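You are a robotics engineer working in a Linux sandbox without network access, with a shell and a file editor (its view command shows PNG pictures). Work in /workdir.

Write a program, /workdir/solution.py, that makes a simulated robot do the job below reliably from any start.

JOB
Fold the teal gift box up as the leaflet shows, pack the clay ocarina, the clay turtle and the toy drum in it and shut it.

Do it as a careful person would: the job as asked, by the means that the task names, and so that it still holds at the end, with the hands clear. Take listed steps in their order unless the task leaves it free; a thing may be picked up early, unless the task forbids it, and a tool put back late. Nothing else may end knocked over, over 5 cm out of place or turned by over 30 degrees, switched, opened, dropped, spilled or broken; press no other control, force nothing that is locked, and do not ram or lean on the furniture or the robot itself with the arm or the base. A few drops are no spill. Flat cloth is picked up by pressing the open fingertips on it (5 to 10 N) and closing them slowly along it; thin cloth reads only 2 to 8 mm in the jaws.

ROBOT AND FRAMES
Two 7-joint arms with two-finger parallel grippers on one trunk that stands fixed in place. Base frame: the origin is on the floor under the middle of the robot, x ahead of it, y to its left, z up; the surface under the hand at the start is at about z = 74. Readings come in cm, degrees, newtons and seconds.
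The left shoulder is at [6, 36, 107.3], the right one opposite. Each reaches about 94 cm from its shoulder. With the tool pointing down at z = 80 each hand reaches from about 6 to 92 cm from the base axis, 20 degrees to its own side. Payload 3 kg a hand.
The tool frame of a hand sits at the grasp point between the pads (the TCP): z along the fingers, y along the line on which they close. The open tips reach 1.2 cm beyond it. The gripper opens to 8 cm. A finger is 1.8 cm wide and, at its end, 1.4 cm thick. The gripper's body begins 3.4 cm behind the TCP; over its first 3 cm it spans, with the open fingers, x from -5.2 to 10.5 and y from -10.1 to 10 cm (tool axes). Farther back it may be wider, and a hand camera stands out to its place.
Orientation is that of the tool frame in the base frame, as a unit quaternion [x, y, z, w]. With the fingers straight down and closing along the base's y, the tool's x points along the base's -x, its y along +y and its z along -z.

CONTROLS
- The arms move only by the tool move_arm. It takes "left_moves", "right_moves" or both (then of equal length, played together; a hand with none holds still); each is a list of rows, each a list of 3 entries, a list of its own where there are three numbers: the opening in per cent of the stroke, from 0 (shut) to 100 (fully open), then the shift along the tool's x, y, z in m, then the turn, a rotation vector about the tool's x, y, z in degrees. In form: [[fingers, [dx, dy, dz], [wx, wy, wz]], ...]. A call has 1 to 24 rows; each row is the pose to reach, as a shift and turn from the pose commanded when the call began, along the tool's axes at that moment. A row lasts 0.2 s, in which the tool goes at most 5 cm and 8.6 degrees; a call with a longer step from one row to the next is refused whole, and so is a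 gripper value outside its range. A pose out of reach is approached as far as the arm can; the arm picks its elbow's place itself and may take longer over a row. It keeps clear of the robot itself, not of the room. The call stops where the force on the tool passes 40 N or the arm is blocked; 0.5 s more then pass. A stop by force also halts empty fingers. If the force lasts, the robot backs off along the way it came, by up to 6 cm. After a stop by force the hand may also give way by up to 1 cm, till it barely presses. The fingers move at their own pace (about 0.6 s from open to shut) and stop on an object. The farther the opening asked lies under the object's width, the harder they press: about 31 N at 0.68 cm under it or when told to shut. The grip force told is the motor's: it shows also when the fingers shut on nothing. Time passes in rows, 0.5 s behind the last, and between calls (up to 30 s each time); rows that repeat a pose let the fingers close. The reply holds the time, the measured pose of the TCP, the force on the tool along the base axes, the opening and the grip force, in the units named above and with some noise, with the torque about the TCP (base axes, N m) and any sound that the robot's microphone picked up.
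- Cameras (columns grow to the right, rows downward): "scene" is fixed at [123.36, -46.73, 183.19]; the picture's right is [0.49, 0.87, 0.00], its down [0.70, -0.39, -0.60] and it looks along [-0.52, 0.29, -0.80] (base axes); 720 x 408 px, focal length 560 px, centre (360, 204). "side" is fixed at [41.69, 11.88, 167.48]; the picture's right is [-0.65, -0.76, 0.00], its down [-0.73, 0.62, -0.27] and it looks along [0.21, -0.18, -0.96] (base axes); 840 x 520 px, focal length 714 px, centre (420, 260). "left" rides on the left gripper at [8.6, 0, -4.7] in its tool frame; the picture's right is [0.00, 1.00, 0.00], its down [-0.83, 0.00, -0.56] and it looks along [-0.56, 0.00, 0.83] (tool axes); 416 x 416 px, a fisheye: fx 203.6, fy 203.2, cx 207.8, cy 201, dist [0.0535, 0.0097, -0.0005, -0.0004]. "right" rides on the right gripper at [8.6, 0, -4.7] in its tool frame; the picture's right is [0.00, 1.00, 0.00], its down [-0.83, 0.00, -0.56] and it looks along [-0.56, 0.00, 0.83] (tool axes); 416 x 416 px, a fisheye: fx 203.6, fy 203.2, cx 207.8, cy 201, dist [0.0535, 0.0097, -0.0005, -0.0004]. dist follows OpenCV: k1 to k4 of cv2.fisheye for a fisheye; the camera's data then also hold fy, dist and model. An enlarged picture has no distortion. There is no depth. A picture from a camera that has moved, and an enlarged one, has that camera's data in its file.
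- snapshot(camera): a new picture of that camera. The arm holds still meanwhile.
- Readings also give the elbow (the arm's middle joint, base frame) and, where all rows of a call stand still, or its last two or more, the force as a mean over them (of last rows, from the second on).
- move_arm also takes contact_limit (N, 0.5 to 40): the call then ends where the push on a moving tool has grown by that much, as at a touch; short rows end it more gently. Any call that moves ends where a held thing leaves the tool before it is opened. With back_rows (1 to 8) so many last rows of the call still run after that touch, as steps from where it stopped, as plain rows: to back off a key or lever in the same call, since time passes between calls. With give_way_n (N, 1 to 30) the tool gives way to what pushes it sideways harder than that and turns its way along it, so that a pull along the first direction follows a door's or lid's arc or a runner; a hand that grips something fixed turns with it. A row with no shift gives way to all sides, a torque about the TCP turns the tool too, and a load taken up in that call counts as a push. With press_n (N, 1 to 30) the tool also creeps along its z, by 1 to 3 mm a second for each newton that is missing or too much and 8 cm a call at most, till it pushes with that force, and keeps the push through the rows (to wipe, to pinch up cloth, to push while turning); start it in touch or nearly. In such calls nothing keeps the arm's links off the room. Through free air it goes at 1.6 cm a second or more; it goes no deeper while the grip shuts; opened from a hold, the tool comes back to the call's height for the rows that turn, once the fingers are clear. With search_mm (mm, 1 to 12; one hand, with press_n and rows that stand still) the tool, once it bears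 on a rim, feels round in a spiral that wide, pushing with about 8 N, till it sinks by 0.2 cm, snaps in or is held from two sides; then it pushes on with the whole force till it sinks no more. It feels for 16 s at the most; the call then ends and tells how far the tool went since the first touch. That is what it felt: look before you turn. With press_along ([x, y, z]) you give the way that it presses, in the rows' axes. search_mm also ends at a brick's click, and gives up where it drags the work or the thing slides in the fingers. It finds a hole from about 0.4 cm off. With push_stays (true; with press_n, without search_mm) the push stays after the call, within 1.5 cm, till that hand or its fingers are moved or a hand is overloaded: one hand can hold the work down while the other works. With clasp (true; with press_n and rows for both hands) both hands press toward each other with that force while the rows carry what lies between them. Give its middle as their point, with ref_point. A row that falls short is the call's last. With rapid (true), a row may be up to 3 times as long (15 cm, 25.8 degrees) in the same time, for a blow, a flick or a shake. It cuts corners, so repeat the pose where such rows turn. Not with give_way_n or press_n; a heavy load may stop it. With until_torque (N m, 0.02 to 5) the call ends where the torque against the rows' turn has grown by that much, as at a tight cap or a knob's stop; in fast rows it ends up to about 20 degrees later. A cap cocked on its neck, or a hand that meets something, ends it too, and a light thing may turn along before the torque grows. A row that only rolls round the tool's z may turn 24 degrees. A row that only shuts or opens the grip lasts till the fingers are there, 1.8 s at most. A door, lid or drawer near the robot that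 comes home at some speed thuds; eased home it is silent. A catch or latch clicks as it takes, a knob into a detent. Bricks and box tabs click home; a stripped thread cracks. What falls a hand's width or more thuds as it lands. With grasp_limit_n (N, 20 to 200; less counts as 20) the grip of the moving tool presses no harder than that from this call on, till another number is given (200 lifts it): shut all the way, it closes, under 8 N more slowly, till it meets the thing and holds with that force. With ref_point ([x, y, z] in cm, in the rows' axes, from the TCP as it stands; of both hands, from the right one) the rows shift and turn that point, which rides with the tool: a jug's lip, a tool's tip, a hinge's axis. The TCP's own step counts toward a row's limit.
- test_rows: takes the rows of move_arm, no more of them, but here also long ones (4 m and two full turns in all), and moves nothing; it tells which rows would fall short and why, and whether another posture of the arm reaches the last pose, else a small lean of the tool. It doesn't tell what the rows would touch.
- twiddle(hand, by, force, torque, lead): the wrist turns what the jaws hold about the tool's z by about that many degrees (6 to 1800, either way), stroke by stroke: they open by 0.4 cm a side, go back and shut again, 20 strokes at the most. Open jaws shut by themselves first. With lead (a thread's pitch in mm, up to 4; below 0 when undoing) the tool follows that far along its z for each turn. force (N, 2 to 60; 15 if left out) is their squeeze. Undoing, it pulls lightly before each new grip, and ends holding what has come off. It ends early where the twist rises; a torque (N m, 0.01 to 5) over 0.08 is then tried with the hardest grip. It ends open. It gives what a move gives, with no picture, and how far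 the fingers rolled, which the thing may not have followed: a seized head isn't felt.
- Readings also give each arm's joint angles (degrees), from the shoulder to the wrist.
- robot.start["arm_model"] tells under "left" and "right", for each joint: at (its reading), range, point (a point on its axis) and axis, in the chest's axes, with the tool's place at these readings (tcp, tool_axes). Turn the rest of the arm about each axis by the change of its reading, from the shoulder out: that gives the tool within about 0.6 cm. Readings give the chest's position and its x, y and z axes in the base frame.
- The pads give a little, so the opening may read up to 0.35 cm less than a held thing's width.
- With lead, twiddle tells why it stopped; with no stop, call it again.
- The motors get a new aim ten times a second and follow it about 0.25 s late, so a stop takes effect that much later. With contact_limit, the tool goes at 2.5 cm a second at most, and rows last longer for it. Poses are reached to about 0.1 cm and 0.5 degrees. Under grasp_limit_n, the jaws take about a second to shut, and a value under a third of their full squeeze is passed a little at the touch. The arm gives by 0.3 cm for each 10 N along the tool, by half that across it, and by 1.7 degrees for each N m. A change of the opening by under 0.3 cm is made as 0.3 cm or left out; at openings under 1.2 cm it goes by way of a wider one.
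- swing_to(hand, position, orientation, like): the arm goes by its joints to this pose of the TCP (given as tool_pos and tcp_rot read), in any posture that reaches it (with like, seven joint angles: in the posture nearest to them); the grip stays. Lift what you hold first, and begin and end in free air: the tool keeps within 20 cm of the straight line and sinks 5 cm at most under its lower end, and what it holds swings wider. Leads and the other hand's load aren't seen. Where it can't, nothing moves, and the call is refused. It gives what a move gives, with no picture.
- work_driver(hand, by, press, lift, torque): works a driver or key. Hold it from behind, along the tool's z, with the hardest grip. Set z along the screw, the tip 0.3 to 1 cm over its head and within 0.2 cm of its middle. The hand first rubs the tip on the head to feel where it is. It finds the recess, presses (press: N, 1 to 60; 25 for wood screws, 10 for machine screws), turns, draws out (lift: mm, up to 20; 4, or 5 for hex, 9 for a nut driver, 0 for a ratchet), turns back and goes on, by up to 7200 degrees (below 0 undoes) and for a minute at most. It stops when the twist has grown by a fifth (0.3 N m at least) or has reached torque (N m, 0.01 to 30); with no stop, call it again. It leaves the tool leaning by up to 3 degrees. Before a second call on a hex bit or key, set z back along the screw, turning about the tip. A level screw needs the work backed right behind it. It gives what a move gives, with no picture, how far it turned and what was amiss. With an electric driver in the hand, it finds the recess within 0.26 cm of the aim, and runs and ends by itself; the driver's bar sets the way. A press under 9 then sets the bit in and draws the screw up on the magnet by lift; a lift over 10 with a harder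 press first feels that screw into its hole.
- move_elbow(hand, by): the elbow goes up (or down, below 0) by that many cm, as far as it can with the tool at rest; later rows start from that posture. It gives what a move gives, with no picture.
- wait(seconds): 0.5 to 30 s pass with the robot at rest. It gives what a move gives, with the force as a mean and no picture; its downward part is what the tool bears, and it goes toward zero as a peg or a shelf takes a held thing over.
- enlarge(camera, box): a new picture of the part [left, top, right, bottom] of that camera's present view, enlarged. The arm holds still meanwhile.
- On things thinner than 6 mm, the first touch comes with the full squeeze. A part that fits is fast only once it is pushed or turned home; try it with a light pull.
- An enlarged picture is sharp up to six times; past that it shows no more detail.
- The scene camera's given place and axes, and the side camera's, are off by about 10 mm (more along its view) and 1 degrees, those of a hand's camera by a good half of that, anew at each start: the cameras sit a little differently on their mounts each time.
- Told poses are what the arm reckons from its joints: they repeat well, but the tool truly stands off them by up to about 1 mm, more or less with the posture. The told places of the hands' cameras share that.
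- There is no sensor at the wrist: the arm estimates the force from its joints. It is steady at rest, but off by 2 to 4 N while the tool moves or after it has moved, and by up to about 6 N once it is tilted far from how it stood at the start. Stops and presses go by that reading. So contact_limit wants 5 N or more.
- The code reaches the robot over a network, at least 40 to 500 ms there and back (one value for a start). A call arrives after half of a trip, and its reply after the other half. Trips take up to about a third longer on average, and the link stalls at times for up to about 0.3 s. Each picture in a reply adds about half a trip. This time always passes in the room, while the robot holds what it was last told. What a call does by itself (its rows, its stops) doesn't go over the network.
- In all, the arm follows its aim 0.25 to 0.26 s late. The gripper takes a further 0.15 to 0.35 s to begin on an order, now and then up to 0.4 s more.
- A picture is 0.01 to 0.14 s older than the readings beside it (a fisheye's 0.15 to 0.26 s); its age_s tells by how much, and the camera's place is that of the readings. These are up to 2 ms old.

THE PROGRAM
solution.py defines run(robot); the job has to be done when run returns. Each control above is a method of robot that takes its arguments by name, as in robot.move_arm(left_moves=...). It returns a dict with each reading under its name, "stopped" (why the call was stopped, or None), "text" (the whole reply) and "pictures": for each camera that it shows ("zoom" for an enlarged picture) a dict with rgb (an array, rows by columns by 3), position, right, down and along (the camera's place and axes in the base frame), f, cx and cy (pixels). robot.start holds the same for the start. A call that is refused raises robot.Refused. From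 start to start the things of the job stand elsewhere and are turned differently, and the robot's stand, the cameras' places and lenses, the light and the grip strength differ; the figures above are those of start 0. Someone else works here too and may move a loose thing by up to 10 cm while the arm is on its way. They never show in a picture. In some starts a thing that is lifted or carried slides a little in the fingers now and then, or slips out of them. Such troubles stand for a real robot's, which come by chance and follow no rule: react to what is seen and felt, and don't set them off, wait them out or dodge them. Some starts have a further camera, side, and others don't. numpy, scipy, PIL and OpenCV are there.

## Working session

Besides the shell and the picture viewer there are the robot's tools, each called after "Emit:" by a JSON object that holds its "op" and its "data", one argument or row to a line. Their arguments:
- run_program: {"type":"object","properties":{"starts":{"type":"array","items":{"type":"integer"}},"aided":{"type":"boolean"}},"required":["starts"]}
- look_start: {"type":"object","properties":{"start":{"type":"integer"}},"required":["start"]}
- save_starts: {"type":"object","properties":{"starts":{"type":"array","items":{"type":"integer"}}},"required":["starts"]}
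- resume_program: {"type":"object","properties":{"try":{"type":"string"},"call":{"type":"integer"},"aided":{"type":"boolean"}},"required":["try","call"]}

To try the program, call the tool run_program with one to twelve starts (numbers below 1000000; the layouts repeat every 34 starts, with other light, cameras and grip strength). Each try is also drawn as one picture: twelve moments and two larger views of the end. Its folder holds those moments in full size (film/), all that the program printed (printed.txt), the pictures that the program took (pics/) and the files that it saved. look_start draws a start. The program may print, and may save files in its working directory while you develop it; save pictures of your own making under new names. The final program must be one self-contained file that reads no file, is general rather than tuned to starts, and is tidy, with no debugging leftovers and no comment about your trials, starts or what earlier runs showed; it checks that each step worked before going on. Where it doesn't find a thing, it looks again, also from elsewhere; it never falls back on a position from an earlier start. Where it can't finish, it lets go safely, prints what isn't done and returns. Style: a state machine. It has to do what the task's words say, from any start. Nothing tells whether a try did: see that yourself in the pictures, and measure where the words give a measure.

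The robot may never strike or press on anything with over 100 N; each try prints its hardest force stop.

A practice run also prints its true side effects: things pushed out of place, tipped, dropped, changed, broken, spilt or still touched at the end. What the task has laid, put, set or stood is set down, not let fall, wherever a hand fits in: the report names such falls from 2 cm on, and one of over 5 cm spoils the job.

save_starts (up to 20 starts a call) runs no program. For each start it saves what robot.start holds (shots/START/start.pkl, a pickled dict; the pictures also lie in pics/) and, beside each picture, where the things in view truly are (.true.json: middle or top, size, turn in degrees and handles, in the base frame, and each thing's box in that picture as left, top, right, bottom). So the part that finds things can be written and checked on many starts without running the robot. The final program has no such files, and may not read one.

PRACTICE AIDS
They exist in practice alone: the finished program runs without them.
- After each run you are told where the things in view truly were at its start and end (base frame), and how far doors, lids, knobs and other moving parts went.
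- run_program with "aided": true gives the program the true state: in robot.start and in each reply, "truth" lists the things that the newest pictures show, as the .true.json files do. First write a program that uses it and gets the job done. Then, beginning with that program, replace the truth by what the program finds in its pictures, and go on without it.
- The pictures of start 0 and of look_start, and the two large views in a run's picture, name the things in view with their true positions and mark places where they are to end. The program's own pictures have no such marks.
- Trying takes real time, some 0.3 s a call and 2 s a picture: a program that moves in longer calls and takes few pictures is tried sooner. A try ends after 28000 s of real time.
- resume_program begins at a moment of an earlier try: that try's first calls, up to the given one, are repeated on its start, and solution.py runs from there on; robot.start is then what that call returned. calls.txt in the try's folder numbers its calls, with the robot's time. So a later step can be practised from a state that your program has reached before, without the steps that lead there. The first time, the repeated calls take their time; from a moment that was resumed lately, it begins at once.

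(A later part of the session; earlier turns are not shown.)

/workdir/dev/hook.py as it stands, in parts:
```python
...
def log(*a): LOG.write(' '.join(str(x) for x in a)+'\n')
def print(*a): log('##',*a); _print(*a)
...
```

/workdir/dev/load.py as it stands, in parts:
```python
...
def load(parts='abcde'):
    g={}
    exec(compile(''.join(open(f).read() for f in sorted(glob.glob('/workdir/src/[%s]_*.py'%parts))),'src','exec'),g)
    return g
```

```bash
cd /workdir
cat > dev/ears.py <<'E'
import pickle,re,glob,sys
for r in sorted(sum((glob.glob('/workdir/runs/%s_*'%a) for a in sys.argv[1:]),[])):
    L=open(r+'/log.txt').read().split('\n'); idx=[i for i,l in enumerate(L) if 'raise_back' in l]
    if not idx: continue
    looks=[int(l.split()[1]) for l in L[:idx[0]] if l.startswith('LOOK')]
    if not looks: continue
    d=pickle.load(open(r+'/look%03d.pkl'%looks[-1],'rb')); f=d['true_folds']
    out=' | '.join(re.sub(r'.*\) ','',L[i]) for i in idx[2:4])
    print(r[-11:],'yaw %.0f'%d['stand'][2],' '.join('%.1f'%f.get(k,-1) for k in ('left side','right side','left back ear','right back ear')),out)
E
python3 dev/ears.py 052 060 065; grep -E "hold_ears|press/send|tuck_front|seat_tabs" runs/065_start68/log.txt | sed -n '/hold_ears/,$p' | head -16 | cut -c1-150
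```

```text
052_start36 yaw 90 88.8 90.1 83.3 84.1 box 0.3 -0.1 t3 bw=39 l=15 f=47 | box 0.3 -0.2 t3 lbe=89 rbe=89 bw=86 l=9 f=6
060_start34 yaw 270 91.5 89.8 76.7 85.6 box -0.1 0.1 t4 ls=89 l=39 f=44 | box -0.1 0.8 t16 l=86 f=-16
060_start41 yaw 90 91.5 90.7 83.8 83.4 box 0.1 -0.0 t6 l=27 f=44 | box 0.1 0.1 t6 rbe=89 l=23 f=1
060_start45 yaw 90 91.4 91.3 86.1 90.0 box -0.2 -0.0 t3 l=15 f=47 | box -0.2 -0.0 t3 l=9 f=5
060_start58 yaw -90 91.1 89.5 86.1 88.5 box -0.2 0.1 t1 l=38 f=44 | box -0.2 0.1 t1 l=41 f=-3 lbe=89
065_start38 yaw 90 91.5 89.6 86.8 88.8 box -0.0 -0.1 t1 l=12 f=48 | box -0.0 -0.2 t1 l=8 f=7 bw=89
065_start40 yaw 270 91.5 90.0 83.4 85.2 l=11 f=48 lbe=88 | l=8 bw=90 f=6
065_start50 yaw 90 91.5 91.5 83.8 85.5 rbe=88 l=12 f=48 | bw=90 l=8 f=6
065_start57 yaw 90 91.2 90.7 81.3 86.3 box -0.0 0.0 t1 l=12 f=48 | rbe=90 bw=90 l=8 f=6
065_start61 yaw -90 91.5 91.4 82.7 87.0 box -0.3 0.0 t0 l=16 lbe=87 f=46 | box -0.4 0.0 t0 bw=88 l=12 lbe=90 f=5
065_start63 yaw 90 90.8 90.3 81.2 82.1 rbe=86 l=12 f=48 | rbe=90 bw=90 l=8 f=6
065_start67 yaw 91 91.3 91.0 82.1 85.6 box -0.1 -0.1 t1 l=12 f=48 | rbe=90 bw=90 l=8 f=6
065_start68 yaw 270 88.9 90.4 66.1 86.5 box -0.5 0.3 t5 l=49 ls=89 f=40 | box -0.8 0.8 t18 l=93 f=-17
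  181 t396 hold_ears/send  R(-0.13 6.80 6.76|1 -3 1|8.0) 
  183 t403 press/send  R(0.12 6.97 4.75|3 -2 13|4.9) box 1.2 -0.1 t0 rbe=93 rs=91 rfe=87 lbe=80 ls=92 lfe=88
  184 t404 press/send  R(0.14 6.97 4.72|4 -2 16|4.9) box 1.2 -0.1 t0 
  185 t406 tuck_front/send  L(3.03 -18.11 7.34|-0 -0 1|4.6) box 1.2 -0.1 t1 
  186 t411 tuck_front/send  L(3.00 -6.56 5.90|-0 -3 2|4.5) box 1.2 -0.1 t0 fw=90 wt=71 iw=14
  187 t415 tuck_front/send  L(3.01 -6.35 1.45|0 3 4|4.3) box 1.2 -0.1 t0 wt=98 lbe=66 iw=52
  188 t419 seat_tabs/send  L(2.98 -6.80 1.33|-0 1 2|2.3) box 1.0 -0.6 t0 rbe=88 wt=92 iw=69
  190 t423 seat_tabs/send  L(3.02 -7.06 1.41|0 -4 4|1.5) box 1.0 -0.5 t0 wt=73 iw=98
  192 t427 seat_tabs/send  L(3.07 -6.93 1.26|0 -2 1|0.9) box 1.0 -0.1 t0 rbe=98 wt=70 iw=110
  194 t430 seat_tabs/send  L(3.03 -6.92 1.26|0 -3 1|0.9) box 1.0 -0.1 t0 
  196 t433 press/send  L(2.96 -6.88 0.91|4 -6 22|1.0) box 1.0 0.0 t0 
  197 t435 press/send  L(2.97 -6.86 0.89|2 -7 17|2.0) box 1.0 0.0 t0 iw=106
  198 t438 tuck_front/send  L(3.09 -12.50 11.39|-1 0 -1|4.6) box 0.9 0.0 t0 
  199 t440 tuck_front/send  R(-0.13 6.81 6.74|2 -2 -2|5.0) box 0.9 -0.1 t0 rbe=87
  204 t449 reseat_tabs/send  L(2.93 -6.85 5.92|-2 0 1|4.2) 
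  205 t451 reseat_tabs/send  L(2.94 -6.87 1.24|-0 1 2|4.2) 
```

```bash
cd /workdir && wc -l src/*.py && cat src/a_head.py src/b_arms.py
```

```text
   46 src/a_head.py
  217 src/b_arms.py
   93 src/c_box.py
  238 src/d_eyes.py
  174 src/e_plan.py
  436 src/f_steps.py
  332 src/g_job.py
 1536 total
"""Fold the teal gift box, pack three toys in it and shut it.

Lengths are in cm, angles in degrees. Box work is described in the box's own frame:
U across the box toward the robot's left, Y from the front wall toward the lid, Z up from the table.
"""
import re
from collections import Counter, namedtuple
from functools import partial

import cv2
import numpy as np
from scipy.ndimage import binary_fill_holes, map_coordinates
from scipy.spatial.transform import Rotation

HANDS = ('left', 'right')
SIDE = {'left': 1, 'right': -1}
OTHER = {'left': 'right', 'right': 'left'}
TABLE = 74.0
LEAFLET_LEAN = 0.5      # the leaflet leans away to the left by at least this much for each cm of height


def vec(*values):
    return np.array(values, float)


def sind(angle):
    return np.sin(np.radians(angle))


def cosd(angle):
    return np.cos(np.radians(angle))


def unit(angle):
    return vec(cosd(angle), sind(angle))


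def steps(start, end, size):
    """Values from just after start up to end, at most size apart."""
    return np.linspace(start, end, int(np.ceil(abs(end - start) / size - 1e-6)) + 1)[1:]


class Failed(Exception):
    """A step did not go as planned; the state machine looks again and decides."""


# ---------------------------------------------------------------- arms

TIP = 1.25              # fingertips beyond the TCP
FINGER = 1.25           # from a finger's pad to its back
HALF_WIDTH = 0.9        # half a finger's width
GRASP_LEVEL = 0.45      # fingertips over the floor when they take a toy
WRIST = 21.0            # wrist above the TCP, along the tool
REACH = 78.0            # comfortable distance from shoulder to wrist
ELBOW_ROOM = 28.5       # nearer to the trunk than this, two hands get in each other's way
SHOULDER = {'left': vec(6, 36, 107.3), 'right': vec(6, -36, 107.3)}
MID_HEADING = {'left': 95.0, 'right': 230.0}    # middle of each wrist's travel
ELBOWS_UP = {'left': 15.0, 'right': 22.0}       # third joint, for elbows that stand up and only a little out
ELBOWS_OUT = {'left': 42.0, 'right': 42.0}      # the same, for forearms that keep apart close to the trunk
DOWN = np.diag([1.0, -1.0, -1.0])

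Pose = namedtuple('Pose', 'place axes opening')


def attitude(head, lean, roll):
    """Upright axes turned to a heading, leaned toward it and rolled toward its left."""
    return Rotation.from_euler('ZXY', [head, -roll, lean], degrees=True).as_matrix()


def hand_angles(hand, axes):
    """Heading (within the wrist's travel), lean and roll of a tool orientation."""
    head, roll, lean = Rotation.from_matrix(axes @ DOWN).as_euler('ZXY', degrees=True)
    return vec((head - MID_HEADING[hand] + 180) % 360 + MID_HEADING[hand] - 180, lean, -roll)


def stretch(hand, pose):
    """Distance from the shoulder to the wrist in that pose."""
    return np.linalg.norm(pose.place - WRIST * pose.axes[:, 2] - SHOULDER[hand])


def safe_drop(z):
    """How far the TCP may sink in one row from that height, so that a thing in its way is not struck hard."""
    return max(0.85, (z - TABLE - 8) / 2)


class Frame:
    """A frame on the table. With mirror set its first axis is flipped."""

    def __init__(self, x, y, yaw=0.0, mirror=False, z=TABLE):
        self.origin = vec(x, y, z)
        self.axes = attitude(yaw, 0, 0) @ np.diag([-1.0 if mirror else 1.0, 1.0, 1.0])

    def world(self, points):
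        return self.origin + np.asarray(points, float) @ self.axes.T

    def local(self, points):
        return (np.asarray(points, float) - self.origin) @ self.axes

    def pose(self, point, head, lean=0.0, roll=0.0, opening=0.0, ahead=0.0, aside=0.0):
        """The pose that puts one spot of the fingertips' plane at point.

        The camera side of the hand faces head. The spot lies ahead (toward head) and aside
        (toward head + 90) of the middle between the tips.
        """
        turn = self.axes @ attitude(head, lean, roll)
        x, z = turn[:, 0], -turn[:, 2]
        return Pose(self.world(point) - turn @ vec(ahead, aside, -TIP), np.c_[x, np.cross(z, x), z], opening)


class Arms:
    """Moves the hands through poses given in the base frame and keeps the latest readings."""

    def __init__(self, robot):
        self.robot = robot
        self.reply = robot.start
        self.aim = {hand: self.measured(hand) for hand in HANDS}
        self.stale = set()      # hands whose aim was last taken from a reading under load
        self.clicks = 0
        self.upset = False

    def measured(self, hand):
        axes = Rotation.from_quat(self.reply[hand + '_tcp_rot']).as_matrix()
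        return Pose(vec(*self.reply[hand + '_tool_pos']), axes, min(8.0, self.opening(hand)))

    def opening(self, hand):
        return self.reply[hand + '_opening']

    def grips(self, hand):
        return self.opening(hand) > self.aim[hand].opening + 0.1 and self.reply[hand + '_grasp_force'] > 5

    def holds_toy(self, hand):
        return self.grips(hand) and self.aim[hand].opening == 0 and self.opening(hand) > 2.5

    def force(self, hand):
        return vec(*self.reply[hand + '_contact_force'])

    def tips(self, hand):
        pose = self.measured(hand)
        return pose.place + TIP * pose.axes[:, 2]

    def shifted(self, hand, shift, opening=None):
        aim = self.aim[hand]
        return Pose(aim.place + shift, aim.axes, aim.opening if opening is None else opening)

    def raised(self, hand, by, opening=None):
        return self.shifted(hand, vec(0, 0, by), opening)

    def between(self, hand, start, end):
        return self._rows({hand: [end]}, 2, 15, {hand: start})[hand]

    def _rows(self, ways, step, turn, starts):
        """Cuts the ways into short rows, the same number for each hand."""
        rows = {hand: [] for hand in ways}
        last = dict(starts)
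        for index in range(len(next(iter(ways.values())))):
            legs = {}
            for hand, way in ways.items():
                legs[hand] = [np.r_[pose.place, hand_angles(hand, pose.axes), pose.opening]
                              for pose in (last[hand], way[index])]
                last[hand] = way[index]
            count = 1
            for a, b in legs.values():
                dh, dl, dr = np.abs(b - a)[3:6]
                angle = np.sqrt(dh ** 2 + dl ** 2 + dr ** 2 + 2 * dh * dl * sind(max(abs(a[5]), abs(b[5]))))
                count = max(count, int(np.ceil(max(np.linalg.norm((b - a)[:3]) / step, angle / turn) - 1e-6)))
            share = 0.0
            while share < 1 - 1e-6:
                share = min(1.0, share + 1 / count,
                            *[share + safe_drop(a[2] + (b[2] - a[2]) * share) / (a[2] - b[2])
                              for a, b in legs.values() if b[2] < a[2]])
                for hand, (a, b) in legs.items():
                    v = a + (b - a) * share
                    rows[hand].append(Pose(v[:3], attitude(*v[3:6]) @ DOWN, v[6]))
        return rows

    def _send(self, rows, options):
        """One call of move_arm; the aims follow what the robot then holds."""
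        moves = {}
        for hand, poses in rows.items():
            place, axes, _ = self.aim[hand]
            moves[hand + '_moves'] = [
                [float(np.clip(pose.opening * 12.5, 0, 100)), ((pose.place - place) @ axes / 100).tolist(),
                 np.degrees(Rotation.from_matrix(axes.T @ pose.axes).as_rotvec()).tolist()] for pose in poses]
        self.reply = self.robot.move_arm(**moves, **options)
        self.clicks += sum(line.count('click') for line in self.reply['text'].splitlines() if line.startswith('heard'))
        stop = self.reply['stopped'] or ''
        let_slip = re.search(r'row (\d+).*left the tool', stop)
        gentle = 'press_n' in options or 'as much' in stop or let_slip
        trouble = stop if stop and not gentle else None
        for hand, poses in rows.items():
            goal, now = poses[-1], self.measured(hand)
            short = hand + ' hand out of reach' in self.reply['text']
            off = np.linalg.norm(goal.place - now.place)
            turned = np.degrees(Rotation.from_matrix(goal.axes.T @ now.axes).magnitude())
            if stop or gentle or short:
                self.aim[hand] = Pose(now.place, goal.axes if gentle and turned < 1.7 else now.axes, goal.opening)
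                self.stale.add(hand)
                if short and not stop and off > 0.7:
                    trouble = 'the %s hand fell short of its pose' % hand
                continue
            free = np.linalg.norm(goal.place - self.aim[hand].place) > 1 and np.linalg.norm(self.force(hand)) < 4.5
            if free and (hand in self.stale or off > 0.25 or turned > 0.9):
                goal = Pose(now.place, now.axes if turned > 0.9 else goal.axes, goal.opening)
                self.stale.discard(hand)
            self.aim[hand] = goal
        if trouble:
            raise Failed(trouble)
        if let_slip:    # card slides out of the fingers in many a step; a lost toy shows in their opening
            rest = {hand: poses[int(let_slip.group(1)):] for hand, poses in rows.items()}
            return any(rest.values()) and self.move(rest, 4.9, 8.5, **options)
        return bool(stop)

    def move(self, ways, step=4.5, turn=8.0, **options):
        """Plays equally long lists of poses together. Tells whether a touch ended the move."""
        rows = self._rows(ways, step, turn, self.aim)
        if len(next(iter(rows.values()))) <= 24:
            return self._send(rows, options)
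        if self._send({hand: poses[:24] for hand, poses in rows.items()}, options):
            return True
        return self.move({hand: poses[24:] for hand, poses in rows.items()}, 4.9, 8.5, **options)

    def swing(self, hand, pose, like):
        self.reply = self.robot.swing_to(hand=hand, position=pose.place.tolist(), like=list(like),
                                         orientation=Rotation.from_matrix(pose.axes).as_quat().tolist())
        self.aim[hand] = self.measured(hand)._replace(opening=self.aim[hand].opening)

    def set_elbows(self, rolls):
        """Brings the elbows, which wander, to that posture. The hands have to be in free air."""
        for hand in HANDS:
            angles = vec(*self.reply[hand + '_joint angles'])
            off = angles[2] - rolls[hand]
            if abs(off) > 12:
                angles[[0, 2, 4]] += off, -off, -angles[4]
                self.swing(hand, self.aim[hand], angles.tolist())

    def unwind(self):
        """Swings an arm whose wrist has turned over up and back into the posture of the start."""
        for hand in HANDS:
            angles = self.reply[hand + '_joint angles']
            if abs(angles[4]) > 120 or angles[5] < -15:
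                (x, y, _), axes, opening = self.aim[hand]
                upright = attitude(hand_angles(hand, axes)[0], 0, 0) @ DOWN
                high = Pose(vec(np.clip(x, 45, 65), y + 6 * SIDE[hand], TABLE + 34), upright, opening)
                self.swing(hand, high, self.robot.start[hand + '_joint angles'])

    def go(self, hand, *poses, **options):
        return self.move({hand: poses}, **options)

    def touch(self, hand, goal, step=0.3):
        """Goes toward goal till the hand meets something."""
        return self.go(hand, goal, step=step, contact_limit=5)

    def press(self, hand, force, way=None, stay=False):
        """Presses straight down with that force, on the spot or along a way."""
        aim = self.aim[hand]
        self.go(hand, *way or [aim] * 4, press_n=force, push_stays=stay, press_along=(-aim.axes[2]).tolist())

    def grip(self, hand, pose, force):
        """Shuts the fingers in that pose and tells the width of what they hold."""
        self.go(hand, *[pose._replace(opening=0.0)] * 3, grasp_limit_n=force)
        return self.opening(hand)
```

```bash
cd /workdir && cat src/c_box.py src/e_plan.py
```

```text
# ---------------------------------------------------------------- the card

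SKIN = 0.15             # half the card's thickness
SIDE_AT, END_AT = 7.65, 7.16    # creases round the base, from its middle
WALL = 5.11             # height of the walls
INNER_EDGE = 17.72      # free edge of the inner wall in the flat blank
LID = 13.3
FLAP_AT, FLAP = 25.57, 4.3
WING_AT, WING = 7.19, 4.28

Panel = namedtuple('Panel', 'parent way at outline')


def whole(*half):
    """An outline that is symmetric about the box's middle line."""
    return [*half, *[(-u, y) for u, y in reversed(half)]]


def cut_blank():
    """The panels of the flat blank. Each hangs on its parent by a crease at that distance that way."""
    panels = {
        'base': Panel(None, 0, 0, whole((SIDE_AT, -END_AT), (SIDE_AT, END_AT))),
        'front wall': Panel('base', 270, END_AT, whole((7.8, -END_AT), (7.8, -12.27))),
        'wall top': Panel('front wall', 270, 12.27, whole((7.35, -12.27), (7.35, -12.95))),
        'inner wall': Panel('wall top', 270, 12.95, whole((7.35, -12.95), (7.02, -INNER_EDGE), (6.05, -INNER_EDGE),
                                                          (5.65, -18.02), (2.7, -18.02), (2.35, -INNER_EDGE))),
        'back wall': Panel('base', 90, END_AT, whole((7.8, END_AT), (7.8, 12.27))),
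        'lid': Panel('back wall', 90, 12.27, whole((WING_AT, 12.27), (WING_AT, FLAP_AT))),
        'flap': Panel('lid', 90, FLAP_AT, whole((6.72, FLAP_AT), (5.52, 29.89))),
    }
    wing = vec((WING_AT, 13), (8.3, 13.25), (9.45, 14.3), (10.6, 15.9), (11.47, 17.65), (11.47, 23.15), (WING_AT, 25))
    side = vec((SIDE_AT, -6.82), (12.75, -6.82), (12.75, 6.82), (SIDE_AT, 6.82))
    ear = vec((7.95, 6.82), (12.55, 6.82), (12.55, 10.7), (11.6, 12.65), (7.95, 12.7))
    for hand, s in SIDE.items():
        panels[hand + ' wing'] = Panel('lid', 90 - 90 * s, WING_AT, wing * (s, 1))
        panels[hand + ' side'] = Panel('base', 90 - 90 * s, SIDE_AT, side * (s, 1))
        panels[hand + ' back ear'] = Panel(hand + ' side', 90, 6.82, ear * (s, 1))
        panels[hand + ' front ear'] = Panel(hand + ' side', 270, 6.82, ear * (s, -1))
    return panels


PANELS = cut_blank()
CREASES = [name for name in PANELS if name != 'base']


def rim(outline, spacing):
    """Points along an outline, and the outward direction at each."""
    corners = vec(*outline)
    sense = np.sign(cv2.contourArea(corners.astype(np.float32), True))
    points, outward = [], []
    for a, b in zip(corners, np.roll(corners, -1, 0)):
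        length = np.linalg.norm(b - a)
        count = int(np.ceil(length / spacing))
        points += [a + (b - a) * (k + 0.5) / count for k in range(count)]
        outward += [vec(b[1] - a[1], a[0] - b[0]) * sense / length] * count
    return vec(*points), vec(*outward)


RIMS = {name: rim(panel.outline, 0.6) for name, panel in PANELS.items()}


class Box(Frame):
    """Where the box stands and how far each crease is folded."""

    def __init__(self, x, y, yaw, folds=None):
        super().__init__(x, y, yaw, mirror=sind(yaw) < 0)
        self.stand = vec(x, y, yaw)
        self.folds = {**dict.fromkeys(CREASES, 0.0), **(folds or {})}
        self.placed = {'base': (self.axes, self.world((0, 0, SKIN)))}
        for name in CREASES:
            parent, way, at, _ = PANELS[name]
            out, up, angle = vec(*unit(way), 0), vec(0, 0, 1), self.folds[name]
            turn = (np.eye(3) + (cosd(angle) - 1) * (np.outer(out, out) + np.outer(up, up))
                    + sind(angle) * (np.outer(up, out) - np.outer(out, up)))
            axes, origin = self.placed[parent]
            self.placed[name] = axes @ turn, origin + axes @ (out - turn @ out) * at

    def refolded(self, folds):
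        return Box(*self.stand, {**self.folds, **folds})

    def lid_slope(self):
        return self.folds['back wall'] + self.folds['lid']

    def face(self, name, points, eye=None):
        """Points of the flat blank where that panel has them now: on the face turned to the eye, if given."""
        axes, origin = self.placed[name]
        lift = 0.0 if eye is None else SKIN * np.sign((eye - origin) @ axes[:, 2])
        return origin + np.asarray(points, float) @ axes[:, :2].T + lift * axes[:, 2]

    def edges(self):
        return np.vstack([self.face(name, RIMS[name][0]) for name in PANELS])


# ---------------------------------------------------------------- planning

def outward(hand):
    """The heading, in the box's frame, that turns a hand's camera to its own side."""
    return 90 - 90 * SIDE[hand]


def roles(box):
    """The hand that works at the front wall and the one that works at the lid. The right one takes the far end."""
    return ('right', 'left') if box.axes[0, 1] < 0 else ('left', 'right')


def flat_lid_holder(box, hand):
    """The pose that pins the flat lid. The right hand leans far back, since its arm passes the front wall."""
    lean = 6 if hand == 'left' else 20
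    return box.pose((2.8 * SIDE[hand], 16.5, 0.55 + HALF_WIDTH * sind(lean)), 90, lean, -12 * SIDE[hand])


def tray_holder(box, hand):
    """The pose that holds the tray down by one finger on a side wall's top."""
    return box.pose((SIDE_AT * SIDE[hand], -3.5, WALL + 0.45), 270, 20, 0, 8, aside=-4.62 * SIDE[hand])


def clearance(pose, points, load=0.0):
    """The least distance from the hand, and a toy of that radius in it, to any of the points."""
    if not len(points):
        return np.inf
    half = pose.opening / 2
    low = vec((-1, half, -1), (-1, half, -3.4), (-3, 0, -30), (-5.2, 0, -30), (-6, 0, -30), (-load, 0, -0.6))
    high = vec((1, half + 1.4, TIP), (1, half + 2.2, -1), (3, 10.2, -3.4), (10.5, 3, -3.4), (6, 6, -9), (load, load, 1.7))
    seen = (points - pose.place) @ pose.axes
    seen[:, 1] = np.abs(seen[:, 1])
    beyond = np.maximum(np.maximum(low[:, None] - seen, seen - high[:, None]), 0)[:6 if load else 5]
    return np.sqrt((beyond ** 2).sum(axis=2).min())


def toy_points(toys):
    """Points that fill the toys' bodies."""
    points = [toy.place + vec(*reach * KINDS[name].sizes[0] * unit(way), z) for name, toy in toys.items()
              for way in range(0, 360, 30) for reach, z in ((1.1, 1.2), (0.6, 2.2))]
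    return vec(*points).reshape(-1, 3)


def lack(have, want):
    return max(0.0, want - have)


def key_poses(box, phase):
    """The farthest-flung poses of a phase of the folding, and the stretch of the box that needs table under it."""
    front, lid = roles(box)
    f, l = SIDE[front], SIDE[lid]
    if phase == 'tray':
        poses = [(front, box.pose((0, -19.5, 0), outward(front))),
                 (front, box.pose((0, -16.5, 3.7), outward(front), 0, -17 * f)),
                 (lid, flat_lid_holder(box, lid)),
                 (lid, box.pose((0, 7.4, 5), 90, 32, 0, 8))]
        for hand, s in SIDE.items():
            poses += [(hand, box.pose((15 * s, 0, 0), 90)), (hand, box.pose((14.5 * s, 0, 1), outward(hand), 8)),
                      *[(hand, box.pose((5.4 * s, y, 2.6), outward(hand), 8, 0, 7)) for y in (-6.5, 6.5)]]
        return poses, (-13, 18)
    poses = [(front, tray_holder(box, front))]
    if phase == 'shut':
        return poses + [(front, box.pose((0, 12.5, 6), 90, 33, 0, 8)),
                        (lid, box.pose((3 * l, -4.5, 7.5), outward(lid), 8, -35 * l, 3)),
                        (lid, box.pose((3 * l, 27, 11), outward(lid), 8, 10 * l))], (-9, 10)
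    poses += [(lid, box.pose((4.4 * l, 32, 0), outward(lid))), (lid, box.pose((13.4 * l, 32.6, 4), outward(lid))),
              (lid, box.pose((4.4 * l, 29.7, 3.3), outward(lid), 0, 15 * l))]
    for hand, s in SIDE.items():
        poses += [(hand, box.pose((13.7 * s, 20.2, 0), 90)), (hand, box.pose((13.2 * s, 20.2, 1), outward(hand), 9)),
                  (hand, box.pose((4.7 * s, 19.6, 0.4), outward(hand), 7, 0, 4))]
    return poses, (-9, 23.5)


def sweep(box, goal):
    """The box at some moments of a slide to that stand."""
    return [Box(*box.stand + share * (goal - box.stand), box.folds) for share in (0.25, 0.5, 0.75, 1)]


class Siting:
    """Rates places for the box: in reach, on the table and clear of everything else."""

    def __init__(self, box, desk, toys):
        self.box, self.desk, self.toys = box, desk, toys
        self.yaw = 90 + 180 * np.round((box.stand[2] - 90) / 180)
        self.mirror = sind(self.yaw) < 0
        self.rim = box.local(box.edges())
        self.toy_points = toy_points(toys)

    def trouble(self, stand, phase):
        """By how many cm, in all, that stand falls short for the phase."""
        frame = Frame(*stand, self.mirror)
        poses, span = key_poses(frame, phase)
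        corners = frame.world([(u, y, 0) for u in (-9.5, 9.5) for y in span])
        return (lack(corners[:, 0].min(), self.desk.near) + lack(corners[:, 1].min(), self.desk.right)
                + sum(lack(REACH, stretch(hand, pose)) for hand, pose in poses)
                + lack(min(pose.place[0] for _, pose in poses), ELBOW_ROOM)
                + lack(min(clearance(pose, self.desk.obstacles) for hand, pose in poses if hand == 'left'), 2)
                + 3 * lack(min(clearance(pose, self.toy_points) for _, pose in poses), 1))

    def shove(self, stand):
        """How far the card would push into the toys on its way to that stand."""
        worst = 0.0
        for share in np.linspace(0.2, 1, 5):
            rim = Frame(*self.box.stand + share * (stand - self.box.stand), self.mirror).world(self.rim)
            for name, toy in self.toys.items():
                gap = np.linalg.norm((rim - toy.place)[:, :2], axis=1).min()
                inside = cv2.pointPolygonTest(cv2.convexHull(rim[:, :2].astype(np.float32)), toy.place[:2], False) > 0
                worst = max(worst, lack(-gap if inside else gap, KINDS[name].radius + 0.5))
        return worst

    def best(self, phase, later):
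        def cost(place):
            stand = vec(*place, self.yaw)
            return (self.trouble(stand, phase) + 0.3 * sum(self.trouble(stand, other) for other in later)
                    + 0.5 * self.shove(stand) + 0.01 * np.linalg.norm(place - self.box.stand[:2])
                    + 0.03 * lack(place[1] - self.desk.right, 13) + 0.1 * lack(place[1], -18) + 0.03 * lack(place[0], 52))

        place = min((vec(x, y) for x in range(42, 70, 4) for y in range(-28, 4, 4)), key=cost)
        for size in (2, 1, 0.5):
            place = min((place + size * vec(x, y) for x in (-1, 0, 1) for y in (-1, 0, 1)), key=cost)
        return vec(*place, self.yaw)


def within_wrist(hand, pose):
    return abs(hand_angles(hand, pose.axes)[0] - MID_HEADING[hand]) < 158


def grasps(name, toy, points):
    """For each hand, the best way to take the toy and its cost. Far toys are taken with the hand leaning back."""
    kind, spot = KINDS[name], Frame(*toy.place[:2], z=toy.place[2])
    best = {}
    for hand in HANDS:
        for head in toy.heading + np.arange(0, 360, 15):
            for lean in range(0, -41, -8):
                for opening in (7.2, 5.8):
                    pose = spot.pose((0, 0, GRASP_LEVEL + 0.95 * sind(-lean)), head, lean, 0, opening)
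                    pose = pose._replace(place=pose.place + vec(*unit(head), 0) * 0.6 * sind(-lean))
                    cost = (3 * lack(REACH, stretch(hand, pose)) - lean / 12 + 0.4 * (7.2 - opening) + 0.3 * (hand == 'right')
                            + (kind.sizes[0] > kind.sizes[1]) * 3 * sind(head - toy.heading) ** 2)
                    if within_wrist(hand, pose) and cost < best.get(hand, (np.inf,))[0]:
                        cost += 5 * lack(clearance(pose, points), 1.5)
                        best[hand] = min(best.get(hand, (np.inf,)), (cost, pose), key=lambda option: option[0])
    return best


def stowed(name, toy, box, slack=0.0):
    """Whether the toy lies in the tray, clear of where the wings and the flap go."""
    u, y, _ = box.local(toy.place)
    size = KINDS[name].sizes[0] - slack
    return abs(u) + size < 6.5 and -5.6 < y - size and y + size < 6.7


def slot(name, hand, box, others, points):
    """The best pose in which that hand can lay the toy in the tray, and its cost."""
    kind = KINDS[name]
    best = np.inf, None
    for u in kind.slot[0] + np.arange(-7, 7.1, 0.5):
        for y in kind.slot[1] + np.arange(-6, 6.1, 0.5):
            place = box.world((u, y, 0))
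            if not stowed(name, Toy(place, 0), box, slack=-0.3):
                continue
            base = 0.2 * np.hypot(u - kind.slot[0], y - kind.slot[1]) + 5 * sum(
                lack(np.linalg.norm((place - toy.place)[:2]), kind.sizes[0] + KINDS[other].sizes[0] + 0.8)
                for other, toy in others.items())
            for head in range(0, 360, 90):
                pose = box.pose((u, y, 2 * SKIN + GRASP_LEVEL), head, 0, 0, 2 * kind.sizes[1] + 0.8)
                cost = (base + 3 * lack(REACH, stretch(hand, pose))
                        + 5 * lack(6.5 - abs(u), kind.radius if head % 180 == 0 else 0))
                if within_wrist(hand, pose) and cost < best[0]:
                    cost += 5 * lack(clearance(pose._replace(place=pose.place + vec(0, 0, 1)), points), 0.6)
                    best = min(best, (cost, pose), key=lambda option: option[0])
    return best
```

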